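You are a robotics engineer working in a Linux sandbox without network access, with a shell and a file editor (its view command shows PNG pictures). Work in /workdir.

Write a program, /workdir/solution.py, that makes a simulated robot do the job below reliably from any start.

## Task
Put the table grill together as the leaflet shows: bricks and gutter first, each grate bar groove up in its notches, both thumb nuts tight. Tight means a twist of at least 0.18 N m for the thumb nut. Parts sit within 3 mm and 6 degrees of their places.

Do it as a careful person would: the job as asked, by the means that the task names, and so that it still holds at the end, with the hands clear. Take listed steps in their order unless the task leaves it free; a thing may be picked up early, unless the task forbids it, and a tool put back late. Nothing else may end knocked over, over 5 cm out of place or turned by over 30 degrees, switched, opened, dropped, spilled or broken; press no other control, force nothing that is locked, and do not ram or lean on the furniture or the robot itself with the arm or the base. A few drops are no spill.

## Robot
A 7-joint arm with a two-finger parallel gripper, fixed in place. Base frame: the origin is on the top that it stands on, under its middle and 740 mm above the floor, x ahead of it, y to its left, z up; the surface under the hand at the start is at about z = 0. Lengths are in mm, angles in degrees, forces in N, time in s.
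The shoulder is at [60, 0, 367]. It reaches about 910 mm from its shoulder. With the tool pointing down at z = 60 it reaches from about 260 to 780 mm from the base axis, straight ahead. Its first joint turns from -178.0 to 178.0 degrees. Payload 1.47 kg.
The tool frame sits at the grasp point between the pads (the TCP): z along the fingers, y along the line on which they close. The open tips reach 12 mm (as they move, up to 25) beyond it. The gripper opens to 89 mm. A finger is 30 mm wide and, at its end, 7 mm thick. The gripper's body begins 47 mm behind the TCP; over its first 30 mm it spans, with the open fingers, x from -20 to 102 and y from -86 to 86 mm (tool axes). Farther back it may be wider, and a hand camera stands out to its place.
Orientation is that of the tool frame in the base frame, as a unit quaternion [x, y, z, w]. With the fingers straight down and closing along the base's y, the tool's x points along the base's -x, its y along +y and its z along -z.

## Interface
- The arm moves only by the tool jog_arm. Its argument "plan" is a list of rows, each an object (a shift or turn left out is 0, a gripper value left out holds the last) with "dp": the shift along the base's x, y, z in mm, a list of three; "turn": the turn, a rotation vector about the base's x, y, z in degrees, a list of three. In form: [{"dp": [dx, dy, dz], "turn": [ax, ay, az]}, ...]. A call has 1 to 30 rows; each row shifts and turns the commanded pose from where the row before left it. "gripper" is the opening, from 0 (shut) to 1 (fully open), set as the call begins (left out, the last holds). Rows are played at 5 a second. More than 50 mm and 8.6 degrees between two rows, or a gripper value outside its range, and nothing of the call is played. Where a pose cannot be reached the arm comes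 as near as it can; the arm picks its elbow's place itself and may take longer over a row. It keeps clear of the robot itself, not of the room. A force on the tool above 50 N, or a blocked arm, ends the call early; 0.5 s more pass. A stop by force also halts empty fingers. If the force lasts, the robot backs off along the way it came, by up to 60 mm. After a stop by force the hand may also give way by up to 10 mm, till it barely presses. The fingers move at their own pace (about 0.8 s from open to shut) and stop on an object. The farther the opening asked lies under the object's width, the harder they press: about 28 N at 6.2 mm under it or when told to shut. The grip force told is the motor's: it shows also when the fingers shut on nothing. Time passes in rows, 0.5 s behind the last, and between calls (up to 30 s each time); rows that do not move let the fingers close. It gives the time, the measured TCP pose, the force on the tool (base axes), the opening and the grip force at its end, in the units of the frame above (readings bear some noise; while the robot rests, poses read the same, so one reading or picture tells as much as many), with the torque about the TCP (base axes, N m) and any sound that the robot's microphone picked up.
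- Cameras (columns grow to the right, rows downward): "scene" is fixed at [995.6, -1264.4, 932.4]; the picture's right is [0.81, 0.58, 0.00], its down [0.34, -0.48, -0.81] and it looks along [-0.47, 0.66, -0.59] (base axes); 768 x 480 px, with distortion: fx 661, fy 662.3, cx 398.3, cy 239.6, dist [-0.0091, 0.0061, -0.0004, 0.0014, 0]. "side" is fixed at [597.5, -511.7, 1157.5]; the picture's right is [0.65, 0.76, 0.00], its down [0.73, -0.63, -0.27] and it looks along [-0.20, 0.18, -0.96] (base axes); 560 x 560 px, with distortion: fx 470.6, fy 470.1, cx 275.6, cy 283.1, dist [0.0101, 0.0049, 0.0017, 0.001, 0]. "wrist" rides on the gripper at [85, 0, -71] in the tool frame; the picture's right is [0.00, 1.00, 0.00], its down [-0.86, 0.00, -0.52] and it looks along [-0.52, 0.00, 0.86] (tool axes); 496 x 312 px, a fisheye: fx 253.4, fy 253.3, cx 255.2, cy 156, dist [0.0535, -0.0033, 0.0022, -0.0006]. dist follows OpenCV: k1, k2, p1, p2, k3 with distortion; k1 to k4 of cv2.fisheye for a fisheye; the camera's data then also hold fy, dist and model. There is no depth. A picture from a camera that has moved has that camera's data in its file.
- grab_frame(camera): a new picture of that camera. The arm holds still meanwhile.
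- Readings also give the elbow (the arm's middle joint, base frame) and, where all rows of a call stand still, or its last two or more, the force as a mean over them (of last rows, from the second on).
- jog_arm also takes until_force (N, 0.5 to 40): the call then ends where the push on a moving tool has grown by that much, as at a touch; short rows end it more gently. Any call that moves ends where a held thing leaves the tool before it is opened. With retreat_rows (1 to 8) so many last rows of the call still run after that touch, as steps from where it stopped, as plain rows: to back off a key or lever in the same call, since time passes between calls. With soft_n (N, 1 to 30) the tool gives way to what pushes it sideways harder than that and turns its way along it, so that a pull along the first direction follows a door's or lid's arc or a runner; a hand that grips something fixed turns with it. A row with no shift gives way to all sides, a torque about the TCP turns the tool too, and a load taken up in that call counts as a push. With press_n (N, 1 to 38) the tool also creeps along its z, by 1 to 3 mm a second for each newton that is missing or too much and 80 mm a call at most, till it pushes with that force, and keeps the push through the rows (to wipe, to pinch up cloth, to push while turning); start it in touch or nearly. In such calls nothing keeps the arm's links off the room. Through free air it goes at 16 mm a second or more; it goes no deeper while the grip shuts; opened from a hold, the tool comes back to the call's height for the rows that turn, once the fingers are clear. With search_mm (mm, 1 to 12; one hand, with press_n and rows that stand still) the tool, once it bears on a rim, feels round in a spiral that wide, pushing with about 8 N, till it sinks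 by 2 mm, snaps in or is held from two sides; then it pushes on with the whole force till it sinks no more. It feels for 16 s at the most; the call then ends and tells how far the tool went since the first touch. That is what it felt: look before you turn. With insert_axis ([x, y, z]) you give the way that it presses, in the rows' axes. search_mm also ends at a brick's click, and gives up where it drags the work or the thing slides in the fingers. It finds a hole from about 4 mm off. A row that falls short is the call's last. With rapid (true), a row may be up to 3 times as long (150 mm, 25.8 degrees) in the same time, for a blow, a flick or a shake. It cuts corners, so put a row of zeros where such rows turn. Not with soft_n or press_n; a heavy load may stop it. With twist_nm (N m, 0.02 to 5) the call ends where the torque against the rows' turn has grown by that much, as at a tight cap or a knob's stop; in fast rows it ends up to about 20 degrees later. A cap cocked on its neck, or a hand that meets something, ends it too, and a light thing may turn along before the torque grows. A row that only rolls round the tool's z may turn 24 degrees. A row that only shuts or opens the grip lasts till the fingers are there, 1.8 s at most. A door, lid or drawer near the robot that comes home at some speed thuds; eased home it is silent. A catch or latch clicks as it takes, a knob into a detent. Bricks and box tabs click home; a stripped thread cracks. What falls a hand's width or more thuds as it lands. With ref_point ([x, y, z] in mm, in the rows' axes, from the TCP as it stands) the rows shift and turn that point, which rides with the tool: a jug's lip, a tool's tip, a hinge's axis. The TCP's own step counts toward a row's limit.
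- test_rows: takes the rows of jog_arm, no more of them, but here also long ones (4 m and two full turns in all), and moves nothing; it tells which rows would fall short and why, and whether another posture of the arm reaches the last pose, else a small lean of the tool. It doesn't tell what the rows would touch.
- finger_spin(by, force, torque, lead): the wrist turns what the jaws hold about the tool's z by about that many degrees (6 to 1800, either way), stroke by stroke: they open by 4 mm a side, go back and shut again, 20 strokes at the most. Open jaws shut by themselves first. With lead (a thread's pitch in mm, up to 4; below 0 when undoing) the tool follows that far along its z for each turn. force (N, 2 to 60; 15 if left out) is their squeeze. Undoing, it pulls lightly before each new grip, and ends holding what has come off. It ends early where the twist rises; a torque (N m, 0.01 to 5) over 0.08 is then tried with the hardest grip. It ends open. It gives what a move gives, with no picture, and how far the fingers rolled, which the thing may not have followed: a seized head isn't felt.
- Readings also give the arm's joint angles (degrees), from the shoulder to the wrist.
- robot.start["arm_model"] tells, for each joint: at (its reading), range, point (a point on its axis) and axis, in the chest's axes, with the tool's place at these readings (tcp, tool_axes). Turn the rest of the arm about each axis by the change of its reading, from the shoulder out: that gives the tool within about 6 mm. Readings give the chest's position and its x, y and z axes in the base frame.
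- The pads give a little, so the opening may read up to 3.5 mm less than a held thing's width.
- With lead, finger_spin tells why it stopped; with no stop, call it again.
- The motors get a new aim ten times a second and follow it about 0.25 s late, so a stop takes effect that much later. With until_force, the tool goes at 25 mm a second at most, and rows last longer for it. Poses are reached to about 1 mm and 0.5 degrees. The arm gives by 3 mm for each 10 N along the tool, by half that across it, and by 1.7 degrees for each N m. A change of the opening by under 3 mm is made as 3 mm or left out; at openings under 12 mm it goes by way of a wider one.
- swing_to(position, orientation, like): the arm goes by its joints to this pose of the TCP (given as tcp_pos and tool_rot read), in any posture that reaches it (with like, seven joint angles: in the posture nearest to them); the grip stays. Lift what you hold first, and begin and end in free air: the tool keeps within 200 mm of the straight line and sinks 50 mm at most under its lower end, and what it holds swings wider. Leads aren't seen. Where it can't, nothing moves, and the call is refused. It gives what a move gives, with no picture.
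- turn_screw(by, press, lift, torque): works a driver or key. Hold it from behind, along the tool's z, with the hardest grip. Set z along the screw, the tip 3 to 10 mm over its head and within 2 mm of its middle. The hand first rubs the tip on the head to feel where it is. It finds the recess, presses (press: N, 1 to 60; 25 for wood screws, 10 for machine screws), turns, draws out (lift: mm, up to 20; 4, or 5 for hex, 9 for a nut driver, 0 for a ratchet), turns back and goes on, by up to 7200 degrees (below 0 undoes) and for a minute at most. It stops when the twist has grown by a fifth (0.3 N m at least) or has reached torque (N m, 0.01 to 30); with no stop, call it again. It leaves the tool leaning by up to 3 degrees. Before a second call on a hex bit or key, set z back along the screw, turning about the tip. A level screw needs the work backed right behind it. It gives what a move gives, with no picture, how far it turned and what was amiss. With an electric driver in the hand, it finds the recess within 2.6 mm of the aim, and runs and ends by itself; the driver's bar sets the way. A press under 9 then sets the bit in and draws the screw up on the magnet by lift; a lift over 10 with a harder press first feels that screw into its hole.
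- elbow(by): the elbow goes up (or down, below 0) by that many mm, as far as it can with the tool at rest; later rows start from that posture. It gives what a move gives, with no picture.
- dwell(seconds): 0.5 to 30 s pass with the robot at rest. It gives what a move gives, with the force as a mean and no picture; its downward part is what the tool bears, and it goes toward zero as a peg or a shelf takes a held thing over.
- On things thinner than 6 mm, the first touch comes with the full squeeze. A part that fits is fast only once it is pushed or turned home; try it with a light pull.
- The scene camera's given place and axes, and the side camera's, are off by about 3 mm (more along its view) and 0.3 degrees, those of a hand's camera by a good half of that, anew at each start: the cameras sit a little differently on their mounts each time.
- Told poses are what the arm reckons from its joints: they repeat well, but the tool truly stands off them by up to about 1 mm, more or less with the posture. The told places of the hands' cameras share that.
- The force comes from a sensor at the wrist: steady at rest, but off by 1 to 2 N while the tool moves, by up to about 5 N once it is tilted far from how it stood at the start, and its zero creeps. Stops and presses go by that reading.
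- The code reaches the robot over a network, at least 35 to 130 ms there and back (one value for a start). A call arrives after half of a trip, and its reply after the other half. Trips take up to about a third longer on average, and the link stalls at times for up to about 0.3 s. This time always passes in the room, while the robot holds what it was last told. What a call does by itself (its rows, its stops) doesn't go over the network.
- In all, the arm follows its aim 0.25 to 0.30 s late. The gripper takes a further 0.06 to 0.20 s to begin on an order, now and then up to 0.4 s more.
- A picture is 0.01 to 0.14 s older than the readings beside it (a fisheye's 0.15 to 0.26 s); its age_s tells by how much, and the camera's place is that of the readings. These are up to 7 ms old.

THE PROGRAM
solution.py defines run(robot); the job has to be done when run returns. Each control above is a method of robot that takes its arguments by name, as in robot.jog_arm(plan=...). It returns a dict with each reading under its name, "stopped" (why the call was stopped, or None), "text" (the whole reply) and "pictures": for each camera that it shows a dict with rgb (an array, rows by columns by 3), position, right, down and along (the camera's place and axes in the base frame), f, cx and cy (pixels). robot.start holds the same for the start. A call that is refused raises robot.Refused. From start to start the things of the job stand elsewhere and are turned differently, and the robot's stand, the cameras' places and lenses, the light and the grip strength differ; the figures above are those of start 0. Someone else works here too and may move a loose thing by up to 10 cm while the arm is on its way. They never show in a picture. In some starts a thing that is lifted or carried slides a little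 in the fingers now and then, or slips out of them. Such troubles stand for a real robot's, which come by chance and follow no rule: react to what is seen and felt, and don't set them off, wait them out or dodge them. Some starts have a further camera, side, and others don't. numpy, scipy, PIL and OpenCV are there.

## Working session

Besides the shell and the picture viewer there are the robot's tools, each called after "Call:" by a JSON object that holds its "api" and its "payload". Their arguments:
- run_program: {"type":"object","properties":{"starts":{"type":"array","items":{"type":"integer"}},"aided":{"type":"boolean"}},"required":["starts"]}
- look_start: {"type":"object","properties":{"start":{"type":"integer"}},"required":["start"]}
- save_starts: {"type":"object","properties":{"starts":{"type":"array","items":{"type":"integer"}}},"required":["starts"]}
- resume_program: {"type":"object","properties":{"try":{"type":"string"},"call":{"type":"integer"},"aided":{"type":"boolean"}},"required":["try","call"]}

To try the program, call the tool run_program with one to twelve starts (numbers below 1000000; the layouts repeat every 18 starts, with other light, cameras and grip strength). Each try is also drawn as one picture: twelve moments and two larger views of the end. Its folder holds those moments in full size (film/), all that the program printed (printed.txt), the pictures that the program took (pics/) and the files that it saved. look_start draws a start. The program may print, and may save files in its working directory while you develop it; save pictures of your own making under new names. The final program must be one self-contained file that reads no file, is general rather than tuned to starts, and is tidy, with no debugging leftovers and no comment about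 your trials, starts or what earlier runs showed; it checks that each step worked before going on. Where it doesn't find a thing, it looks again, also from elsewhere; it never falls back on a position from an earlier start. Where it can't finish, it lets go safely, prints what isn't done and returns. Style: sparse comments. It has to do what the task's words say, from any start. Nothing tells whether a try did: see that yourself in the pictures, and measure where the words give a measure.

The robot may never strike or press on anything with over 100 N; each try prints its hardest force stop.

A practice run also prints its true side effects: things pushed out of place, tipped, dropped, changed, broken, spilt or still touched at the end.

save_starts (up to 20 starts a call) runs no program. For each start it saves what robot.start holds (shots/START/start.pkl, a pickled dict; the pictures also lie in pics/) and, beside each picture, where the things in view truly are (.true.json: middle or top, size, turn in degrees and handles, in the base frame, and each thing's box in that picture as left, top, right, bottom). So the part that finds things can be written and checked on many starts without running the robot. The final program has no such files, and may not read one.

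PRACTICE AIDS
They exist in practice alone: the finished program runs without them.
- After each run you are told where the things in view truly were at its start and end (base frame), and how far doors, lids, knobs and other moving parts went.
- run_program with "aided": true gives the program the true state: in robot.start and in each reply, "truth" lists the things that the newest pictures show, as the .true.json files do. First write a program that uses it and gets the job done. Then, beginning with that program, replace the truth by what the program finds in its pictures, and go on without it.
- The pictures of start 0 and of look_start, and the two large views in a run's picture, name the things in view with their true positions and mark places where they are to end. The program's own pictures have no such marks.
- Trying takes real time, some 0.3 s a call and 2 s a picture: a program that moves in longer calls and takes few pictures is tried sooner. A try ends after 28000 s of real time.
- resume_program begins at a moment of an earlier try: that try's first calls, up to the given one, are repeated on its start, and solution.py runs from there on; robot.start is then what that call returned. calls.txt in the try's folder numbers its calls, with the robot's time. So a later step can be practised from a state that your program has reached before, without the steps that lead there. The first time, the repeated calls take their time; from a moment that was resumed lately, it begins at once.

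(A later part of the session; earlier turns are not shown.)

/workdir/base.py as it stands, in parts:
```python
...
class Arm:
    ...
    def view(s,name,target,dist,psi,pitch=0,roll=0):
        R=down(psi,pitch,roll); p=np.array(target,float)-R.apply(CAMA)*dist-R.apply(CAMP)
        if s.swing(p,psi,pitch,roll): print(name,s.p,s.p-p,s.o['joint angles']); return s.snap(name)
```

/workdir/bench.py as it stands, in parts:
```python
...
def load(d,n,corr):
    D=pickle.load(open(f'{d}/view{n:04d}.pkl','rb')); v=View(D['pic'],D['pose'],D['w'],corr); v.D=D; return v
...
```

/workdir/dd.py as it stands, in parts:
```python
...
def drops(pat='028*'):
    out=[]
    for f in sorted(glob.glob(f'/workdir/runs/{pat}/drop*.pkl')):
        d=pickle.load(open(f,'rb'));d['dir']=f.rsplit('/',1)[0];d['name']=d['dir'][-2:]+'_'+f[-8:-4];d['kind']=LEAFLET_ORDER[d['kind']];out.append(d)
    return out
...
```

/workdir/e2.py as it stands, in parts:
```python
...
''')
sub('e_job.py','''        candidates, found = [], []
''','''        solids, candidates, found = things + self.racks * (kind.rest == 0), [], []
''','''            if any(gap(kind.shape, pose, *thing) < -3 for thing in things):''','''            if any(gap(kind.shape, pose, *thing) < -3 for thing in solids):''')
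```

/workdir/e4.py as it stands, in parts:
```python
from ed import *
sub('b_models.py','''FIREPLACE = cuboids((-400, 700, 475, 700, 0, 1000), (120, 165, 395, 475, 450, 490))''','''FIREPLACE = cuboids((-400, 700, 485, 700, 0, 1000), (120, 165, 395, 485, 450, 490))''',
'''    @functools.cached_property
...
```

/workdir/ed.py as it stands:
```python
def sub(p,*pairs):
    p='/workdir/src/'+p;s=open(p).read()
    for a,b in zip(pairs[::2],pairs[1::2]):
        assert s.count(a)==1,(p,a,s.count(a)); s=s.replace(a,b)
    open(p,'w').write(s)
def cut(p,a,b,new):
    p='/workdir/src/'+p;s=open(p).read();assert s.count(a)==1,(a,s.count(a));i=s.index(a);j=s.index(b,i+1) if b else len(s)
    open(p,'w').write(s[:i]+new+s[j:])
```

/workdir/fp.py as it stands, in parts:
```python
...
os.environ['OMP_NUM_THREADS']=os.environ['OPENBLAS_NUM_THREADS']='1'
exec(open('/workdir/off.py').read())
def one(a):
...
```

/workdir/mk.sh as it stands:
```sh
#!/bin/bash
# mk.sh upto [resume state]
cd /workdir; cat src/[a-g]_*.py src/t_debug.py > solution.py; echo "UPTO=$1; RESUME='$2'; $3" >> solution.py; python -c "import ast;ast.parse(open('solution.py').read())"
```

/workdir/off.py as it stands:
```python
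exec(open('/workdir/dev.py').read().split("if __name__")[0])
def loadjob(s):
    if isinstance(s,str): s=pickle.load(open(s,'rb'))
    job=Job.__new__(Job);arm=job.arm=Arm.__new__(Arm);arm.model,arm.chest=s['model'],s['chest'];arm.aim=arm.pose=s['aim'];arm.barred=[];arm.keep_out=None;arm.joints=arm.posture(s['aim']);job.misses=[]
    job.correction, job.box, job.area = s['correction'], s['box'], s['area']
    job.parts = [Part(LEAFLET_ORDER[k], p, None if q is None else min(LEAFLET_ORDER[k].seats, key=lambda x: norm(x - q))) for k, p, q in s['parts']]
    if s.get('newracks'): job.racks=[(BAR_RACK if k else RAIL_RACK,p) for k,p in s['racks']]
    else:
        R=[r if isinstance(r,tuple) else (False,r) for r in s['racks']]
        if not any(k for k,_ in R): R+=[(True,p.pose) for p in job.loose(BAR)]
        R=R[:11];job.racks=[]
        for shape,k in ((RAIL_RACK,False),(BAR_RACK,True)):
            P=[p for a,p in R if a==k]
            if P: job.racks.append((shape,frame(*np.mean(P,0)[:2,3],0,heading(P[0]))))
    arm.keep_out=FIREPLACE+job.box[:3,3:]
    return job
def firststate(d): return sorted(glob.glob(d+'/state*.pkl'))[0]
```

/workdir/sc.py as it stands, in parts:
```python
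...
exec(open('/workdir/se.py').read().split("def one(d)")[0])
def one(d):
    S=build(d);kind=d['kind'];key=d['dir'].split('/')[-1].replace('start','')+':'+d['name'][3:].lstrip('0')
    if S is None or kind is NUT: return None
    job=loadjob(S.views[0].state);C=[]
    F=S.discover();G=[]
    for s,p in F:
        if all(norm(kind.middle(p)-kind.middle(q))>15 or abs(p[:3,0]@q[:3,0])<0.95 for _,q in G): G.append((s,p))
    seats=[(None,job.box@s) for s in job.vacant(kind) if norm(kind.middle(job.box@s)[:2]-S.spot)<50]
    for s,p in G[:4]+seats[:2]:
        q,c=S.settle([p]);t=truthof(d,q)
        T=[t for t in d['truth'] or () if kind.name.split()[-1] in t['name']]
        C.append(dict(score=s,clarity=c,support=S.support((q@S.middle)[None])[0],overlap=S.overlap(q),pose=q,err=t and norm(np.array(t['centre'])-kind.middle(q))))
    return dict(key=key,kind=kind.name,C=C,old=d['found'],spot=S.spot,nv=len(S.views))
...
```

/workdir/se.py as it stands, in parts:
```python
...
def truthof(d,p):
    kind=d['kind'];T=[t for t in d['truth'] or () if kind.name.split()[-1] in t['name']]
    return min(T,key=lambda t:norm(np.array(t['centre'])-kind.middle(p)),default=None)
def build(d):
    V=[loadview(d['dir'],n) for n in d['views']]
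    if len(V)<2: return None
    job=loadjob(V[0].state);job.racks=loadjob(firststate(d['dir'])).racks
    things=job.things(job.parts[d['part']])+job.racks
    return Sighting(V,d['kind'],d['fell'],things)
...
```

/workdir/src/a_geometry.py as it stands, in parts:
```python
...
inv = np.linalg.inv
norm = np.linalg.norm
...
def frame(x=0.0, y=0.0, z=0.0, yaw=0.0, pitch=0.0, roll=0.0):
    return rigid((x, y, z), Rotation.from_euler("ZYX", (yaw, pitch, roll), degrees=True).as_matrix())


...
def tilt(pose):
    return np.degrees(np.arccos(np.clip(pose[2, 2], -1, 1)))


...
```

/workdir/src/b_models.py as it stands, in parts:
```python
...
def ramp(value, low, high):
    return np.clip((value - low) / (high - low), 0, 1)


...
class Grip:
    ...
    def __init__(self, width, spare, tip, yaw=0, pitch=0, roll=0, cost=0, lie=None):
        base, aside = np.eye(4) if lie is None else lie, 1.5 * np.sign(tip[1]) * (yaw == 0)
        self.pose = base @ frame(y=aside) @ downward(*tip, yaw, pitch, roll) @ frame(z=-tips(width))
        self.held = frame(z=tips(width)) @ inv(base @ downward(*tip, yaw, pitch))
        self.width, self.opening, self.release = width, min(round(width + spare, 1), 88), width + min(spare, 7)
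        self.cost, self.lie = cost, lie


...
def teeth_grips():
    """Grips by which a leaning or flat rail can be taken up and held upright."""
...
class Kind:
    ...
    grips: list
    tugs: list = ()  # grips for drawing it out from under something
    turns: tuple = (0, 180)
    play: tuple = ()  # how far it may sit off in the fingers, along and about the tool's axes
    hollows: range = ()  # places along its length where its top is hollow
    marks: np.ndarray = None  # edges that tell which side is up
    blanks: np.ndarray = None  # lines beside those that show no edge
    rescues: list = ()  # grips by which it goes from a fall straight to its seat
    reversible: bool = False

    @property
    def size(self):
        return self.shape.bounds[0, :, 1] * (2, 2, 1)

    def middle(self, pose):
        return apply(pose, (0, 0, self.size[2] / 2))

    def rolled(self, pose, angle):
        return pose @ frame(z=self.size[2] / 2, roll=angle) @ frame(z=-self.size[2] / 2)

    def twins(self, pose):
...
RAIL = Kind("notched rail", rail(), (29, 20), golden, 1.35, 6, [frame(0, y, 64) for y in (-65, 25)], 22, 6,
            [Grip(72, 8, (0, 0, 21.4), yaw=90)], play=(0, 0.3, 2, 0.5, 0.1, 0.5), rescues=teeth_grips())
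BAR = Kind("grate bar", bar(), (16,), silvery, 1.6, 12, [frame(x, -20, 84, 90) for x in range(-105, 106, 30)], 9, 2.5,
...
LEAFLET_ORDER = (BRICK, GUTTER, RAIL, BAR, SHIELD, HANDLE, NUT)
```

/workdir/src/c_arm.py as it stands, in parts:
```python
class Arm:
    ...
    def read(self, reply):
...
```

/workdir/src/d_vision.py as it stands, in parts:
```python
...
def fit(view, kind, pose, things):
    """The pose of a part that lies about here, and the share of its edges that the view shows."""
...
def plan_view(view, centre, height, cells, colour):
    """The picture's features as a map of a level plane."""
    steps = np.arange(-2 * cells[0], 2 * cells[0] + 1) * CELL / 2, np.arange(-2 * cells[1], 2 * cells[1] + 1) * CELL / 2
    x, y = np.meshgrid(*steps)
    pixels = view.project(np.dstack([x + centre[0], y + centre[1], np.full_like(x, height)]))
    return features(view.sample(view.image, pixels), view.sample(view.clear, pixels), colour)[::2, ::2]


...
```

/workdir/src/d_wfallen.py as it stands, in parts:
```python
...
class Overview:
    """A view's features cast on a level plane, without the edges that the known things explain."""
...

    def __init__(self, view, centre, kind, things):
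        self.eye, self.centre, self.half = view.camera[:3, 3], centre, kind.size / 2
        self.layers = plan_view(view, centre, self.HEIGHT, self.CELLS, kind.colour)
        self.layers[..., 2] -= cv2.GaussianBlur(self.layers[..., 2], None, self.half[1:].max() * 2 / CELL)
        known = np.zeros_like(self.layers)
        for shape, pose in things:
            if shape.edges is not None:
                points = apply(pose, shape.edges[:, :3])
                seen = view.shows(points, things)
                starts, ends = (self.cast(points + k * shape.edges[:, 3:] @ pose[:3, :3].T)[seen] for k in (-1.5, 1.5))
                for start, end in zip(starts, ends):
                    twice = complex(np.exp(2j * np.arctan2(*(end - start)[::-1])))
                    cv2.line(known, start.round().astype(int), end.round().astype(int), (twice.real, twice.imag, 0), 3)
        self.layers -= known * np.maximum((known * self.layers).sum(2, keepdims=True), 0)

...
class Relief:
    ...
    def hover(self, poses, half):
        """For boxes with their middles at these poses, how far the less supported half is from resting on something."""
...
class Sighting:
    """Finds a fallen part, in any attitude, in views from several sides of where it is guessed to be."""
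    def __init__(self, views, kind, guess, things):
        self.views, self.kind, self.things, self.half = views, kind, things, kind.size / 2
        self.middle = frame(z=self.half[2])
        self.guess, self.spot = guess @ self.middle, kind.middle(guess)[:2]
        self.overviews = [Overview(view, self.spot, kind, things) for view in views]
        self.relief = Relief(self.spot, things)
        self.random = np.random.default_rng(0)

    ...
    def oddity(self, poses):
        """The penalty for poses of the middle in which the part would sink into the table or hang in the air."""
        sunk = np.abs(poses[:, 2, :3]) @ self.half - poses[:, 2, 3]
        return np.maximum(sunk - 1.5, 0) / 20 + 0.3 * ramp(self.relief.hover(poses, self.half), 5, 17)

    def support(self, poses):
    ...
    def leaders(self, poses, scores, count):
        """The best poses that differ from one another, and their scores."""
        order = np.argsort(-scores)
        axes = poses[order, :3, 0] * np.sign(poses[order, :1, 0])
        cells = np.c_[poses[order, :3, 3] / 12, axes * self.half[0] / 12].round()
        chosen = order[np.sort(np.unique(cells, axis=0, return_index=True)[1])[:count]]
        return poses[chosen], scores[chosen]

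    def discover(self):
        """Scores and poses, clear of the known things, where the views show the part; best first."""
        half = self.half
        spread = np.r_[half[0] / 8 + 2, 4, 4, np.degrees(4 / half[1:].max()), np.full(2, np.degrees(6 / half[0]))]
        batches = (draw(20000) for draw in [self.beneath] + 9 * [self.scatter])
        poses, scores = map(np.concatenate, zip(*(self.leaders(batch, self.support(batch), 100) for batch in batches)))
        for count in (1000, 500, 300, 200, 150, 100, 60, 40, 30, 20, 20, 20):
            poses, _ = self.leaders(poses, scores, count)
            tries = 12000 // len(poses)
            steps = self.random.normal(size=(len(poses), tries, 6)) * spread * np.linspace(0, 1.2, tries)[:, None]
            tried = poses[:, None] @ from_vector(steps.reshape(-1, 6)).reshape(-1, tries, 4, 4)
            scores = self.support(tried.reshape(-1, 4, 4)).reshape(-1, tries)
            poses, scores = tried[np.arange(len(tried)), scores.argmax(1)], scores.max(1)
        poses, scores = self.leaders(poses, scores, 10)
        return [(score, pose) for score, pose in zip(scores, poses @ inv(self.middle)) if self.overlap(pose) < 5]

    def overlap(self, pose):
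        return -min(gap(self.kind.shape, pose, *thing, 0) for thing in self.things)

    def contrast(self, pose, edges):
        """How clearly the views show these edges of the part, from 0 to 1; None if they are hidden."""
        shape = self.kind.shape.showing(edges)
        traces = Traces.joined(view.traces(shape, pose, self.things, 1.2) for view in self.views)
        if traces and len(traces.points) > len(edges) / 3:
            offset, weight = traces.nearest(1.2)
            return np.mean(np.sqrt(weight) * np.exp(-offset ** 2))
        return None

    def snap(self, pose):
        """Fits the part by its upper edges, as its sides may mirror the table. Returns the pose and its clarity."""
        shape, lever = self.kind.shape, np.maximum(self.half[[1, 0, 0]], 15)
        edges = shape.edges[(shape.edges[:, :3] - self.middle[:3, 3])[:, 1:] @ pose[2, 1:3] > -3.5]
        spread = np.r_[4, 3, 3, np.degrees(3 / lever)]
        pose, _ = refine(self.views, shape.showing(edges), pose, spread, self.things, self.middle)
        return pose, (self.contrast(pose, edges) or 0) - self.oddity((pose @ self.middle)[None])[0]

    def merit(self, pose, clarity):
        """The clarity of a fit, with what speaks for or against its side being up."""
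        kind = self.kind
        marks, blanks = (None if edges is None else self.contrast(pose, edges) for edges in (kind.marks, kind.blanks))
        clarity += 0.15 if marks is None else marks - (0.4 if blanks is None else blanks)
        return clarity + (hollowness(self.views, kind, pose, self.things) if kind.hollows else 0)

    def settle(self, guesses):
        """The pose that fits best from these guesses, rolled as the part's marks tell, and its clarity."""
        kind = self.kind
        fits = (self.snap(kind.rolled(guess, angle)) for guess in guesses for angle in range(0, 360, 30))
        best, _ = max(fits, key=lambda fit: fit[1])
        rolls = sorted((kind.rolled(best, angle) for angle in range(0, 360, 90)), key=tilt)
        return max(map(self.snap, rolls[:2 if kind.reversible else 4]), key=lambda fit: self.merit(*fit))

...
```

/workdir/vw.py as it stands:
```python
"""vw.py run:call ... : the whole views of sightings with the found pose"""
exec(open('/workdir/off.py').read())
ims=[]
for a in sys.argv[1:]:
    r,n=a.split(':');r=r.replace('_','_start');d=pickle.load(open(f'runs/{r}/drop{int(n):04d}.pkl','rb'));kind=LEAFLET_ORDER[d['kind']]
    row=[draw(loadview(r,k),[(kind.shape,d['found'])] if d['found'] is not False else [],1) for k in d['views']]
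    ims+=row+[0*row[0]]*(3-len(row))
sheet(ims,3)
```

```bash
cd /workdir && cat > t.py <<'E'
exec(open('/workdir/off.py').read())
R=pickle.load(open('sc.pkl','rb'))
tot=lambda c:(c['score'] if c['score'] is not None else c['support'])+c['clarity']
K={k.name:k for k in LEAFLET_ORDER}
for r in R:
    k=K[r['kind']];C=sorted(r['C'],key=tot,reverse=True)
    if not C: print(r['key'],k.name[-5:],'none');continue
    c=C[0];f=lambda c:f"{'seat' if c['score'] is None else r['C'].index(c) if 0 else [id(x) for x in r['C']].index(id(c))}: {tot(c)-c['clarity']:.2f}+{c['clarity']:.2f} s{c['support']:.2f} ov{c['overlap']:.0f} e{c['err'] if c['err'] is not None else -1:.0f} t{tilt(c['pose']):.0f}"
    wrong=c['err'] is None or c['err']>6
    if (wrong and c['clarity']>0.58) or (not wrong and (tot(c)<1.4 or c is not r['C'][0] and (r['C'][0]['err'] or 99)>6)) or (wrong and any((x['err'] or 99)<6 for x in C)):
        ok=[x for x in C[1:] if (x['err'] or 99)<6]
        print(r['key'],k.name[-5:],'W' if wrong else 'ok',f(c),k.middle(c['pose']).round().astype(int),'|',f(ok[0]) if ok and wrong else '')
E
python t.py
```

```text
030_23:552 andle W 0: 1.09+0.90 s1.08 ov0 e-1 t1 [505  42  12] | 
030_36:463 e bar ok 1: 0.59+0.61 s0.42 ov6 e4 t14 [ 373 -617   19] | 
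030_36:624 e bar none
030_36:644 e bar ok 0: 0.32+0.72 s0.16 ov7 e3 t4 [ 279 -223   93] | 
030_36:734 hield W 0: 0.66+0.64 s0.46 ov3 e125 t62 [ 266 -359   82] | 
030_36:744 hield none
030_36:754 hield W 0: 0.51+0.83 s0.30 ov5 e114 t92 [ 275 -326   99] | 
033_42:135 brick none
034_44:340 e bar ok 0: 0.50+0.89 s0.44 ov3 e2 t7 [ 443 -632   18] | 
034_44:708 andle W 0: 1.28+0.89 s1.27 ov0 e-1 t90 [ 525 -499   15] | 
034_44:718 andle W 0: 1.29+0.90 s1.28 ov0 e-1 t89 [ 524 -500   14] | 
034_44:748 andle W 0: 1.31+0.83 s1.30 ov0 e-1 t90 [ 441 -347   12] | 
034_44:799 andle W 0: 1.26+0.89 s1.25 ov0 e-1 t0 [ 473 -391   12] | 
034_44:833 andle W 0: 1.18+0.87 s1.17 ov0 e-1 t0 [500  75  14] | 
034_44:959 b nut W 2: 0.83+0.82 s0.80 ov8 e-1 t4 [ 448 -126    8] | 
034_44:980 b nut W 0: 0.84+0.81 s0.70 ov0 e-1 t89 [347 -12  26] | 
034_44:1011 b nut none
034_46:316 brick W 0: 1.45+0.92 s1.43 ov0 e-1 t1 [ 514 -405   11] | 
034_46:1064 hield W 1: 0.66+0.83 s0.50 ov6 e11 t102 [328 -71  49] | 
034_46:1074 hield W 1: 0.63+0.85 s0.42 ov7 e20 t91 [331 -73  40] | 
034_46:1100 andle W 0: 1.24+0.92 s1.23 ov0 e-1 t2 [563  55  12] | 
034_46:1361 andle W 0: 0.95+0.90 s0.95 ov0 e-1 t1 [462 -16  12] | 
034_46:1371 andle W 0: 1.23+0.87 s1.23 ov0 e-1 t1 [462 -16  13] | 
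034_46:1463 b nut W 1: 0.57+0.64 s0.44 ov0 e-1 t78 [ 533 -440   17] | 
034_46:1500 b nut W 0: 1.07+0.79 s0.93 ov0 e-1 t80 [ 559 -218   20] | 
034_46:1510 b nut W 2: 0.96+0.77 s0.90 ov0 e-1 t81 [ 520 -228   29] | 
034_46:1550 b nut W 1: 0.84+0.73 s0.69 ov7 e-1 t12 [ 487 -236    7] | 
034_46:1571 b nut W 1: 0.87+0.65 s0.70 ov5 e-1 t86 [ 490 -231   17] | 
034_46:1581 b nut W 0: 0.92+0.83 s0.72 ov5 e-1 t89 [239 -53  13] | 
034_46:1601 b nut W 3: 0.86+0.82 s0.63 ov4 e-1 t71 [240  21  36] | 
034_46:1611 b nut W 3: 0.98+0.92 s0.93 ov3 e-1 t93 [247  59  17] | 
034_46:1632 b nut W 0: 0.98+0.96 s0.60 ov2 e-1 t68 [238  68  22] | 
034_46:1668 b nut W 1: 0.87+0.66 s0.48 ov0 e-1 t51 [368 -21  41] | 
034_46:1678 b nut W 0: 0.92+0.98 s0.87 ov0 e-1 t77 [304  58  22] | 
034_46:1694 b nut W 0: 1.01+0.78 s0.84 ov0 e-1 t90 [241  74  14] | 
034_46:1704 b nut W 0: 0.92+0.68 s0.46 ov5 e-1 t87 [367 -16  33] | 
034_46:1725 b nut W 0: 0.92+0.97 s0.85 ov0 e-1 t84 [301  62  19] | 
034_46:1735 b nut W 0: 0.88+0.88 s0.72 ov7 e-1 t88 [374 -16  28] | 
034_46:1786 b nut W 0: 0.92+0.95 s0.86 ov0 e-1 t81 [293  70  17] | 
034_46:1796 b nut W 1: 0.83+0.87 s0.53 ov6 e-1 t88 [392  47  16] | 
034_46:1939 b nut W 0: 0.92+0.93 s0.87 ov0 e-1 t74 [378  56  15] | 
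034_47:87 brick W 0: 1.44+0.91 s1.44 ov0 e-1 t2 [ 458 -532   11] | 
038_49:384  rail ok 1: 0.73+0.78 s0.70 ov0 e0 t91 [ 413 -229    3] | 
038_51:316 brick none
038_51:387 brick none
038_51:559  rail W 2: 0.51+0.68 s0.42 ov2 e31 t60 [ 324 -339   84] | 
038_51:587  rail W 2: 0.44+0.68 s0.40 ov2 e31 t59 [ 324 -339   85] | 
038_51:617  rail W 0: 0.58+0.64 s0.54 ov3 e12 t168 [ 315 -301   83] | 
038_51:636  rail W 1: 0.52+0.67 s0.48 ov1 e20 t125 [ 318 -288   89] | 
038_51:659  rail W 1: 0.51+0.63 s0.27 ov3 e23 t141 [ 317 -280   81] | 
038_51:742  rail W 0: 0.44+0.74 s0.22 ov3 e16 t148 [ 310 -319   79] | 
038_53:248  rail ok 0: 0.63+0.72 s0.58 ov1 e1 t67 [ 331 -265   91] | 
```

```bash
cd /workdir && rm -f v/a.png; python vw.py 038_51:559 038_51:617 038_51:742; python - <<'E'
import pickle
for n in (539,559,617,742):
    try:
        d=pickle.load(open(f'/workdir/runs/038_start51/drop{n:04d}.pkl','rb'));print(n,[t for t in d['truth'] if 'rail' in t['name'] and t['centre'][1]<-200])
    except Exception as e: print(e)
E
```

```text
539 [{'name': 'notched rail', 'centre': [317.0, -310.0, 90.0], 'size': [270.0, 6.0, 29.0], 'yaw': 105.0, 'tilt': 57, 'foot_top_z': [54.0, 126.0]}]
559 [{'name': 'notched rail', 'centre': [317.0, -310.0, 90.0], 'size': [270.0, 6.0, 29.0], 'yaw': 105.0, 'tilt': 57, 'foot_top_z': [54.0, 126.0]}]
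617 [{'name': 'notched rail', 'centre': [317.0, -310.0, 90.0], 'size': [270.0, 6.0, 29.0], 'yaw': 105.0, 'tilt': 57, 'foot_top_z': [54.0, 126.0]}]
742 [{'name': 'notched rail', 'centre': [316.0, -309.0, 90.0], 'size': [270.0, 6.0, 29.0], 'yaw': 104.0, 'tilt': 57, 'foot_top_z': [54.0, 126.0]}]
```

View /workdir/v/a.png

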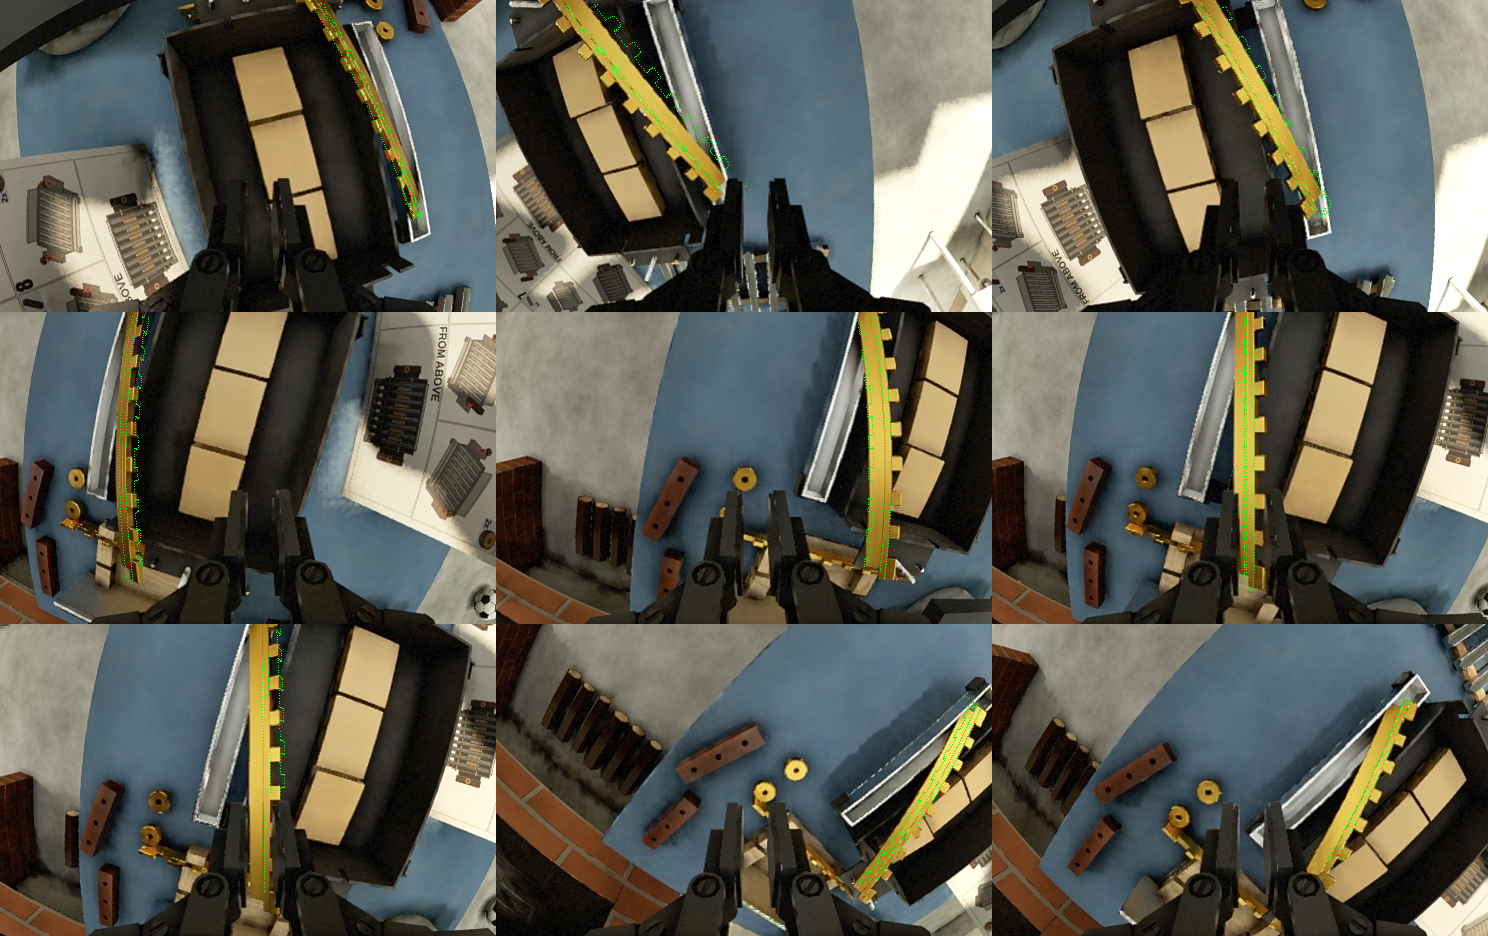

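```bash
cd /workdir && cp sc.pkl sc_old.pkl && python - <<'E'
from ed import *
sub('b_models.py','''    reversible: bool = False
''','''    reversible: bool = False
    teeth: float = 0  # how much of its height is not solid
''','''        return pose @ frame(z=self.size[2] / 2, roll=angle) @ frame(z=-self.size[2] / 2)
''','''        axis = frame(z=(self.size[2] - self.teeth) / 2)
        return pose @ axis @ frame(roll=angle) @ inv(axis)
''','rescues=teeth_grips())','rescues=teeth_grips(), teeth=9)')
sub('d_wfallen.py','''    def __init__(self, view, centre, kind, things):
        self.eye, self.centre, self.half = view.camera[:3, 3], centre, kind.size / 2
        self.layers = plan_view(view, centre, self.HEIGHT, self.CELLS, kind.colour)''','''    def __init__(self, view, centre, half, colour, things):
        self.eye, self.centre, self.half = view.camera[:3, 3], centre, half
        self.layers = plan_view(view, centre, self.HEIGHT, self.CELLS, colour)''',
'''        self.views, self.kind, self.things, self.half = views, kind, things, kind.size / 2
''','''        self.views, self.kind, self.things = views, kind, things
        self.half = (kind.size - (0, 0, kind.teeth)) / 2
''','Overview(view, self.spot, kind, things)','Overview(view, self.spot, self.half, kind.colour, things)')
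cut('d_wfallen.py','    def settle(self, guesses):','        return None\n@@','') if 0 else None
s=open('src/d_wfallen.py').read()
i=s.index('    def settle(self, guesses):')
s=s[:i]+'''    def settle(self, guess):
        """The pose that fits best from this guess, rolled as the part's marks tell, and its clarity."""
        kind = self.kind
        best, _ = max((self.snap(kind.rolled(guess, angle)) for angle in range(0, 360, 30)), key=lambda fit: fit[1])
        rolls = sorted((kind.rolled(best, angle) for angle in range(0, 360, 90)), key=tilt)
        if kind.teeth:
            rolls = [kind.rolled(best, angle) @ frame(x) for angle in (0, 180) for x in range(-42, 43, 6)]
        return max(map(self.snap, rolls[:2] if kind.reversible else rolls), key=lambda fit: self.merit(*fit))

    def result(self):
        """The part's pose; None if the views don't show it."""
        fits = [(score, *self.settle(pose)) for score, pose in self.discover()[:3]]
        score, pose, clarity = max(fits, key=lambda fit: fit[0] + 2 * fit[2], default=(0, None, 0))
        return pose if clarity > 0.6 and score + clarity > max(self.kind.merit - 0.55, 1.05) else None
'''
open('src/d_wfallen.py','w').write(s)
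sub('d_wfallen.py','''        poses, scores = self.leaders(poses, scores, 10)
        return [(score, pose) for score, pose in zip(scores, poses @ inv(self.middle)) if self.overlap(pose) < 5]
''','''        found = []
        for pose, score in zip(*self.leaders(poses, scores, 10)):
            if (self.overlap(pose @ inv(self.middle)) < 5 and
                    all(norm((pose - other)[:3, 3]) > 15 or abs(pose[:3, 0] @ other[:3, 0]) < 0.95 for _, other in found)):
                found.append((score, pose))
        return [(score, pose @ inv(self.middle)) for score, pose in found]
''')
E
sed -i 's/S.settle(\[p\])/S.settle(p)/; s/def one(d):/def one(d):\n    d["kind"]=next(k for k in LEAFLET_ORDER if k.name==d["kind"].name)/' sc.py; grep -n 'split("def one' sc.py; sed -i '2s/.*/exec(open("\/workdir\/se.py").read().split("def one(d)")[0])/' sc.py; head -8 sc.py; rm -f sc.pkl; time python sc.py 030,033,034,038 rail
```

```text
2:exec(open('/workdir/se.py').read().split("def one(d)")[0])
"""sc.py PATS [kinds]: candidates of stored sightings -> sc.pkl"""
exec(open("/workdir/se.py").read().split("def one(d)")[0])
def one(d):
    d["kind"]=next(k for k in LEAFLET_ORDER if k.name==d["kind"].name)
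    S=build(d);kind=d['kind'];key=d['dir'].split('/')[-1].replace('start','')+':'+d['name'][3:].lstrip('0')
    if S is None or kind is NUT: return None
    job=loadjob(S.views[0].state);C=[]
    F=S.discover();G=[]
33
Still running in the background as job /tmp/bash_jobs.1000/102ee229fb8b (pid 12122).
```

```bash
cd /workdir && cat > sq.py <<'E'
exec(open('/workdir/off.py').read())
R=pickle.load(open('sc.pkl','rb'));K={k.name:k for k in LEAFLET_ORDER}
for r in R:
    k=K[r['kind']];C=sorted([c for c in r['C'] if c['score'] is not None][:3],key=lambda c:c['score']+2*c['clarity'],reverse=True)
    if not C: print(r['key'],'none');continue
    c=C[0];print(r['key'],f"{[id(x) for x in r['C']].index(id(c))}: {c['score']:.2f}+{c['clarity']:.2f} e{c['err'] if c['err'] is not None else -1:.0f} t{tilt(c['pose']):.0f}",end=' | ')
E
python sq.py
```

```text
034_46:487 0: 0.86+0.75 e15 t155 | 034_47:620 0: 0.79+0.74 e1 t1 | 038_48:247 0: 0.88+0.77 e1 t91 | 038_48:257 0: 0.88+0.78 e1 t92 | 038_48:282 0: 0.77+0.76 e1 t89 | 038_48:322 0: 0.97+0.83 e2 t91 | 038_48:346 0: 0.96+0.88 e1 t93 | 038_48:474 0: 0.91+0.84 e0 t93 | 038_48:502 0: 0.89+0.80 e1 t92 | 038_49:274 0: 0.76+0.82 e1 t92 | 038_49:284 0: 0.83+0.74 e0 t89 | 038_49:336 1: 0.57+0.79 e1 t92 | 038_49:384 0: 0.77+0.72 e0 t91 | 038_49:408 0: 0.76+0.73 e0 t92 | 038_49:470 0: 0.83+0.73 e1 t90 | 038_50:328 0: 0.79+0.75 e0 t0 | 038_50:380 0: 0.82+0.72 e1 t5 | 038_51:539 0: 0.58+0.72 e1 t55 | 038_51:559 0: 0.50+0.70 e13 t125 | 038_51:587 1: 0.42+0.59 e26 t135 | 038_51:597 1: 0.34+0.42 e24 t85 | 038_51:607 0: 0.42+0.53 e35 t157 | 038_51:617 0: 0.55+0.73 e2 t56 | 038_51:636 0: 0.52+0.59 e5 t78 | 038_51:659 0: 0.51+0.73 e13 t124 | 038_51:742 1: 0.43+0.76 e9 t168 | 038_51:807 0: 0.69+0.69 e2 t4 | 038_51:817 0: 0.77+0.69 e12 t160 | 038_52:380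 0: 0.89+0.73 e15 t157 | 038_53:248 0: 0.59+0.73 e1 t67 | 038_53:295 0: 0.74+0.81 e1 t95 | 038_53:305 0: 0.74+0.74 e1 t93 | 038_53:334 0: 0.80+0.72 e1 t89 | 
```

```bash
cd /workdir && python - <<'E'
from ed import *
sub('d_wfallen.py','''        """The penalty for poses of the middle in which the part would sink into the table or hang in the air."""
        sunk = np.abs(poses[:, 2, :3]) @ self.half - poses[:, 2, 3]
        return np.maximum(sunk - 1.5, 0) / 20 + 0.3 * ramp(self.relief.hover(poses, self.half), 5, 17)
''','''        """The penalty for poses of the middle in which the part would sink into the table or hang in the air."""
        sunk = np.abs(poses[:, 2, :3]) @ self.half - poses[:, 2, 3]
        return np.maximum(sunk - 1.5, 0) / 20 + 0.3 * ramp(self.relief.hover(poses, self.half), 5, 17)
''','''        return pose, (self.contrast(pose, edges) or 0) - self.oddity((pose @ self.middle)[None])[0]
''','''        on_teeth = self.kind.teeth / 60 * ramp(tilt(pose), 100, 120)
        return pose, (self.contrast(pose, edges) or 0) - self.oddity((pose @ self.middle)[None])[0] - on_teeth
''')
E
cat > sr.py <<'E'
"""sr.py run:call ...: Sighting.result offline"""
exec(open("/workdir/se.py").read().split("def one(d)")[0])
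def one(a):
    r,n=a.split(':');d=next(d for d in drops(r.replace('_','_start')) if int(d['name'][3:])==int(n));S=build(d);t0=time.time();kind=d['kind'];L=[]
    st=S.settle
    def settle(p):
        q=st(p);L.append(f'{q[1]:.2f}/t{tilt(q[0]):.0f}');return q
    S.settle=settle;p=S.result()
    if p is None: return f'{a} none {L}'
    t=truthof(d,p);return f"{a} {kind.middle(p).round()} t{tilt(p):.0f} "+(f"e{norm(np.array(t['centre'])-kind.middle(p)):.0f}/t{t['tilt']}" if t else '')+f' {L} {time.time()-t0:.0f}s'
from multiprocessing import Pool
with Pool(2) as p: print(*p.map(one,sys.argv[1:],1),sep='\n')
E
python sr.py 034_46:487 038_52:380 038_51:817 038_51:559 038_51:587 038_51:659 038_51:742 038_51:636 038_51:184 038_51:607
```

```text
034_46:487 [306. -56.  19.] t1 e2/t0 ['0.69/t1', '0.60/t1', '0.66/t1'] 35s
038_52:380 [334. -72.  31.] t8 e1/t8 ['0.69/t8'] 15s
038_51:817 [ 298. -145.   20.] t3 e1/t0 ['0.65/t3', '0.45/t3', '0.46/t21'] 41s
038_51:559 [ 316. -311.   90.] t56 e1/t57 ['0.69/t56', '0.65/t71', '0.61/t55'] 51s
038_51:587 none ['0.49/t67', '0.48/t34']
038_51:659 [ 314. -301.   91.] t57 e1/t57 ['0.71/t57', '0.55/t134', '0.43/t42'] 46s
038_51:742 [ 330. -367.   78.] t57 e61/t57 ['0.62/t57', '0.61/t168', '0.58/t135'] 44s
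038_51:636 none ['0.59/t78', '0.43/t88', '0.38/t28']
038_51:184 [ 236. -271.   43.] t8 e1/t7 ['0.94/t8', '0.94/t8', '0.22/t70'] 12s
038_51:607 none ['0.52/t70', '0.52/t79', '0.20/t47']
```

```bash
cd /workdir && ./mk.sh 7 '' 'DROPS={BAR:0.45,HANDLE:0.7,NUT:0.5}' && tail -1 solution.py
```

```text
UPTO=7; RESUME=''; DROPS={BAR:0.45,HANDLE:0.7,NUT:0.5}
```

Call:
{"api": "run_program", "payload": {"starts": [54,55,56,57,58,59], "aided": true}}

```text
start 54: the program ran to its end; ended at 2543 s after 1343 calls; force stops 0; side effects: none; picture: runs/039_start54/film.png
truly, at the start (base frame, mm): grill firebox middle [273.0, -298.0, 58.0], turned 85.0 degrees; firebrick middle [457.0, -461.0, 11.0], turned -177.0 degrees; firebrick middle [488.0, -374.0, 11.0], turned 174.0 degrees; firebrick middle [483.0, -288.0, 11.0], turned -179.0 degrees; fat gutter middle [235.0, 107.0, 11.0], turned -177.0 degrees; notched rail middle [314.0, -58.0, 20.0], turned 176.0 degrees; notched rail middle [317.0, -13.0, 20.0], turned 176.0 degrees; wind shield middle [320.0, 32.0, 50.0], turned 176.0 degrees; grate bar middle [483.0, -606.0, 18.0], turned -175.0 degrees; grate bar middle [447.0, -610.0, 18.0], turned -175.0 degrees; grate bar middle [412.0, -613.0, 18.0], turned -175.0 degrees; grate bar middle [376.0, -616.0, 18.0], turned -175.0 degrees; grate bar middle [340.0, -620.0, 18.0], turned -175.0 degrees; grate bar middle [304.0, -623.0, 18.0], turned -175.0 degrees; grate bar middle [268.0, -626.0, 18.0], turned -175.0 degrees; grate bar middle [232.0, -630.0, 18.0], turned -175.0 degrees
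truly, at the end (base frame, mm): grill firebox middle [273.0, -299.0, 58.0], turned 85.0 degrees; firebrick middle [252.0, -297.0, 40.0], turned -96.0 degrees; firebrick middle [246.0, -375.0, 40.0], turned -96.0 degrees; firebrick middle [261.0, -219.0, 40.0], turned -95.0 degrees; fat gutter middle [367.0, -308.0, 57.0], turned 85.0 degrees; notched rail middle [318.0, -304.0, 79.0], turned 84.0 degrees; notched rail middle [228.0, -293.0, 79.0], turned 85.0 degrees; wind shield middle [165.0, -289.0, 109.0], turned 85.0 degrees; grate bar middle [262.0, -403.0, 90.0], turned 83.0 degrees; grate bar middle [264.0, -373.0, 90.0], turned -96.0 degrees; grate bar middle [268.0, -344.0, 90.0], turned -97.0 degrees; grate bar middle [272.0, -314.0, 90.0], turned 83.0 degrees; grate bar middle [273.0, -284.0, 90.0], turned -96.0 degrees; grate bar middle [277.0, -254.0, 90.0], turned -96.0 degrees; grate bar middle [281.0, -224.0, 90.0], turned -96.0 degrees; grate bar middle [283.0, -194.0, 90.0], turned -96.0 degrees
[0, 0, 0, 0, 0, 0, 0]

start 55: the program ran to its end; ended at 2675 s after 1380 calls; force stops 0; side effects: tg bar1 was dropped, not set down; tg bar8 was dropped, not set down; tg bar4 was dropped, not set down; tg bar3 was dropped, not set down; picture: runs/039_start55/film.png
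truly, at the start (base frame, mm): grill firebox middle [288.0, -323.0, 58.0], turned 92.0 degrees; firebrick middle [485.0, -478.0, 11.0], turned -180.0 degrees; firebrick middle [466.0, -401.0, 11.0], turned -178.0 degrees; firebrick middle [488.0, -284.0, 11.0], turned -178.0 degrees; fat gutter middle [292.0, 111.0, 11.0], turned 177.0 degrees; notched rail middle [269.0, -69.0, 20.0], turned 168.0 degrees; notched rail middle [278.0, -25.0, 20.0], turned 168.0 degrees; wind shield middle [288.0, 20.0, 50.0], turned 168.0 degrees; grate bar middle [421.0, -635.0, 18.0], turned -177.0 degrees; grate bar middle [385.0, -637.0, 18.0], turned -177.0 degrees; grate bar middle [350.0, -639.0, 18.0], turned -177.0 degrees; grate bar middle [314.0, -641.0, 18.0], turned -177.0 degrees; grate bar middle [278.0, -643.0, 18.0], turned -177.0 degrees; grate bar middle [242.0, -645.0, 18.0], turned -177.0 degrees; grate bar middle [206.0, -646.0, 18.0], turned -177.0 degrees; grate bar middle [170.0, -648.0, 18.0], turned -177.0 degrees
truly, at the end (base frame, mm): grill firebox middle [288.0, -323.0, 58.0], turned 92.0 degrees; firebrick middle [268.0, -324.0, 40.0], turned 92.0 degrees; firebrick middle [269.0, -402.0, 40.0], turned -88.0 degrees; firebrick middle [265.0, -245.0, 40.0], turned 92.0 degrees; fat gutter middle [384.0, -321.0, 57.0], turned -88.0 degrees; notched rail middle [242.0, -324.0, 79.0], turned 92.0 degrees; notched rail middle [333.0, -321.0, 79.0], turned 92.0 degrees; wind shield middle [181.0, -326.0, 109.0], turned 92.0 degrees; grate bar middle [290.0, -428.0, 90.0], turned 92.0 degrees; grate bar middle [289.0, -397.0, 90.0], turned 93.0 degrees; grate bar middle [289.0, -367.0, 90.0], turned 92.0 degrees; grate bar middle [288.0, -337.0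, 90.0], turned 93.0 degrees; grate bar middle [287.0, -307.0, 90.0], turned 92.0 degrees; grate bar middle [286.0, -278.0, 90.0], turned -88.0 degrees; grate bar middle [285.0, -248.0, 90.0], turned -88.0 degrees; grate bar middle [284.0, -218.0, 90.0], turned 92.0 degrees
[0, 0, 0, 0, 0, 0, 0]

start 56: the program ran to its end; ended at 2614 s after 1443 calls; force stops 0; side effects: none; picture: runs/039_start56/film.png
truly, at the start (base frame, mm): grill firebox middle [256.0, -311.0, 58.0], turned 85.0 degrees; firebrick middle [479.0, -464.0, 11.0], turned -171.0 degrees; firebrick middle [471.0, -371.0, 11.0], turned 169.0 degrees; firebrick middle [463.0, -285.0, 11.0], turned 168.0 degrees; fat gutter middle [268.0, 108.0, 11.0], turned -174.0 degrees; notched rail middle [302.0, -72.0, 20.0], turned -174.0 degrees; notched rail middle [297.0, -27.0, 20.0], turned -174.0 degrees; wind shield middle [292.0, 18.0, 50.0], turned -174.0 degrees; grate bar middle [476.0, -646.0, 18.0], turned 176.0 degrees; grate bar middle [440.0, -644.0, 18.0], turned 176.0 degrees; grate bar middle [405.0, -641.0, 18.0], turned 176.0 degrees; grate bar middle [369.0, -639.0, 18.0], turned 176.0 degrees; grate bar middle [333.0, -636.0, 18.0], turned 176.0 degrees; grate bar middle [297.0, -634.0, 18.0], turned 176.0 degrees; grate bar middle [261.0, -631.0, 18.0], turned 176.0 degrees; grate bar middle [225.0, -629.0, 18.0], turned 176.0 degrees
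truly, at the end (base frame, mm): grill firebox middle [255.0, -311.0, 58.0], turned 85.0 degrees; firebrick middle [235.0, -310.0, 40.0], turned -95.0 degrees; firebrick middle [228.0, -387.0, 40.0], turned -96.0 degrees; firebrick middle [242.0, -231.0, 40.0], turned 84.0 degrees; fat gutter middle [352.0, -320.0, 57.0], turned -95.0 degrees; notched rail middle [300.0, -316.0, 79.0], turned 84.0 degrees; notched rail middle [210.0, -307.0, 79.0], turned 85.0 degrees; wind shield middle [148.0, -299.0, 109.0], turned 84.0 degrees; grate bar middle [245.0, -416.0, 90.0], turned 84.0 degrees; grate bar middle [249.0, -386.0, 90.0], turned 84.0 degrees; grate bar middle [252.0, -356.0, 90.0], turned -95.0 degrees; grate bar middle [254.0, -327.0, 90.0], turned 84.0 degrees; grate bar middle [258.0, -296.0, 90.0], turned -96.0 degrees; grate bar middle [260.0, -267.0, 90.0], turned 84.0 degrees; grate bar middle [263.0, -237.0, 90.0], turned 85.0 degrees; grate bar middle [265.0, -207.0, 90.0], turned 85.0 degrees
[0, 0, 0, 0, 0, 0, 0]

start 57: the program ran to its end; ended at 2408 s after 1077 calls; force stops 0; side effects: none; picture: runs/039_start57/film.png
truly, at the start (base frame, mm): grill firebox middle [243.0, -357.0, 58.0], turned 86.0 degrees; firebrick middle [451.0, -509.0, 11.0], turned -177.0 degrees; firebrick middle [482.0, -419.0, 11.0], turned 179.0 degrees; firebrick middle [435.0, -347.0, 11.0], turned 180.0 degrees; fat gutter middle [255.0, 56.0, 11.0], turned -178.0 degrees; notched rail middle [287.0, -111.0, 20.0], turned 179.0 degrees; notched rail middle [288.0, -66.0, 20.0], turned 179.0 degrees; wind shield middle [289.0, -20.0, 50.0], turned 179.0 degrees; grate bar middle [422.0, -676.0, 18.0], turned -178.0 degrees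; grate bar middle [386.0, -677.0, 18.0], turned -178.0 degrees; grate bar middle [350.0, -678.0, 18.0], turned -178.0 degrees; grate bar middle [314.0, -680.0, 18.0], turned -178.0 degrees; grate bar middle [278.0, -681.0, 18.0], turned -178.0 degrees; grate bar middle [242.0, -682.0, 18.0], turned -178.0 degrees; grate bar middle [206.0, -683.0, 18.0], turned -178.0 degrees; grate bar middle [170.0, -685.0, 18.0], turned -178.0 degrees
truly, at the end (base frame, mm): grill firebox middle [243.0, -357.0, 58.0], turned 86.0 degrees; firebrick middle [223.0, -357.0, 40.0], turned 86.0 degrees; firebrick middle [217.0, -434.0, 40.0], turned -94.0 degrees; firebrick middle [228.0, -277.0, 40.0], turned 86.0 degrees; fat gutter middle [339.0, -364.0, 57.0], turned -94.0 degrees; notched rail middle [287.0, -360.0, 79.0], turned 86.0 degrees; notched rail middle [198.0, -354.0, 79.0], turned 86.0 degrees; wind shield middle [135.0, -350.0, 109.0], turned 86.0 degrees; grate bar middle [235.0, -462.0, 90.0], turned 86.0 degrees; grate bar middle [294.0, -520.0, 8.0], turned 111.0 degrees; grate bar middle [240.0, -401.0, 90.0], turned 87.0 degrees; grate bar middle [242.0, -372.0, 90.0], turned 86.0 degrees; grate bar middle [243.0, -342.0, 90.0], turned 86.0 degrees; grate bar middle [246.0, -312.0, 90.0], turned -94.0 degrees; grate bar middle [248.0, -283.0, 90.0], turned -94.0 degrees; grate bar middle [310.0, -436.0, 87.0], turned -80.0 degrees
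[0, 0, 0, 0, 0, 0, 0]

start 58: the program ran to its end; ended at 2059 s after 1006 calls; force stops 0; side effects: none; picture: runs/039_start58/film.png
truly, at the start (base frame, mm): grill firebox middle [314.0, -294.0, 58.0], turned 95.0 degrees; firebrick middle [532.0, -466.0, 11.0], turned 178.0 degrees; firebrick middle [505.0, -376.0, 11.0], turned 168.0 degrees; firebrick middle [499.0, -281.0, 11.0], turned 175.0 degrees; fat gutter middle [338.0, 99.0, 11.0], turned -179.0 degrees; notched rail middle [362.0, -65.0, 20.0], turned -176.0 degrees; notched rail middle [359.0, -21.0, 20.0], turned -176.0 degrees; wind shield middle [356.0, 25.0, 50.0], turned -176.0 degrees; grate bar middle [520.0, -638.0, 18.0], turned 169.0 degrees; grate bar middle [485.0, -632.0, 18.0], turned 169.0 degrees; grate bar middle [449.0, -625.0, 18.0], turned 169.0 degrees; grate bar middle [414.0, -618.0, 18.0], turned 169.0 degrees; grate bar middle [379.0, -612.0, 18.0], turned 169.0 degrees; grate bar middle [343.0, -605.0, 18.0], turned 169.0 degrees; grate bar middle [308.0, -598.0, 18.0], turned 169.0 degrees; grate bar middle [272.0, -592.0, 18.0], turned 169.0 degrees
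truly, at the end (base frame, mm): grill firebox middle [314.0, -294.0, 58.0], turned 95.0 degrees; firebrick middle [294.0, -296.0, 40.0], turned 95.0 degrees; firebrick middle [301.0, -374.0, 40.0], turned -85.0 degrees; firebrick middle [288.0, -217.0, 40.0], turned 94.0 degrees; fat gutter middle [409.0, -286.0, 57.0], turned -85.0 degrees; notched rail middle [359.0, -290.0, 79.0], turned 95.0 degrees; notched rail middle [269.0, -297.0, 79.0], turned 95.0 degrees; wind shield middle [208.0, -303.0, 109.0], turned 95.0 degrees; grate bar middle [322.0, -398.0, 90.0], turned 95.0 degrees; grate bar middle [319.0, -368.0, 90.0], turned 96.0 degrees; grate bar middle [317.0, -338.0, 90.0], turned 96.0 degrees; grate bar middle [315.0, -309.0, 90.0], turned 96.0 degrees; grate bar middle [312.0, -279.0, 90.0], turned 95.0 degrees; grate bar middle [310.0, -249.0, 90.0], turned 95.0 degrees; grate bar middle [309.0, -219.0, 90.0], turned -86.0 degrees; grate bar middle [304.0, -189.0, 90.0], turned 95.0 degrees
[0, 0, 0, 0, 0, 0, 0]

start 59: the program ran to its end; ended at 3584 s after 1732 calls; force stops 0; side effects: tg bar7 on the floor; tg nut1 was dropped, not set down; tg brick3 was dropped, not set down; tg nut2 was dropped, not set down; tg bar3 was dropped, not set down; picture: runs/039_start59/film.png
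truly, at the start (base frame, mm): grill firebox middle [310.0, -313.0, 58.0], turned 85.0 degrees; firebrick middle [537.0, -467.0, 11.0], turned 169.0 degrees; firebrick middle [492.0, -375.0, 11.0], turned -177.0 degrees; firebrick middle [536.0, -303.0, 11.0], turned 178.0 degrees; fat gutter middle [302.0, 105.0, 11.0], turned -173.0 degrees; notched rail middle [311.0, -62.0, 20.0], turned -174.0 degrees; notched rail middle [306.0, -17.0, 20.0], turned -174.0 degrees; wind shield middle [301.0, 28.0, 50.0], turned -174.0 degrees; grate bar middle [474.0, -645.0, 18.0], turned 176.0 degrees; grate bar middle [438.0, -643.0, 18.0], turned 176.0 degrees; grate bar middle [402.0, -640.0, 18.0], turned 176.0 degrees; grate bar middle [366.0, -638.0, 18.0], turned 176.0 degrees; grate bar middle [330.0, -636.0, 18.0], turned 176.0 degrees; grate bar middle [294.0, -633.0, 18.0], turned 176.0 degrees; grate bar middle [258.0, -631.0, 18.0], turned 176.0 degrees; grate bar middle [222.0, -629.0, 18.0], turned 176.0 degrees
truly, at the end (base frame, mm): grill firebox middle [310.0, -312.0, 58.0], turned 85.0 degrees; firebrick middle [290.0, -310.0, 40.0], turned 85.0 degrees; firebrick middle [284.0, -389.0, 40.0], turned -95.0 degrees; firebrick middle [297.0, -231.0, 40.0], turned -95.0 degrees; fat gutter middle [405.0, -320.0, 57.0], turned 85.0 degrees; notched rail middle [355.0, -315.0, 79.0], turned 85.0 degrees; notched rail middle [265.0, -308.0, 79.0], turned 85.0 degrees; wind shield middle [202.0, -302.0, 109.0], turned 85.0 degrees; grate bar middle [305.0, -413.0, 97.0], turned 83.0 degrees; grate bar middle [302.0, -387.0, 90.0], turned 85.0 degrees; grate bar middle [314.0, -267.0, 90.0], turned 85.0 degrees; grate bar middle [305.0, -356.0, 90.0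], turned 85.0 degrees; grate bar middle [309.0, -327.0, 90.0], turned 86.0 degrees; grate bar middle [312.0, -297.0, 90.0], turned -95.0 degrees; grate bar middle [654.0, -398.0, -732.0], turned -161.0 degrees; grate bar middle [317.0, -237.0, 90.0], turned -95.0 degrees
[0, 0, 0, 0, 0, 0, 0]
```

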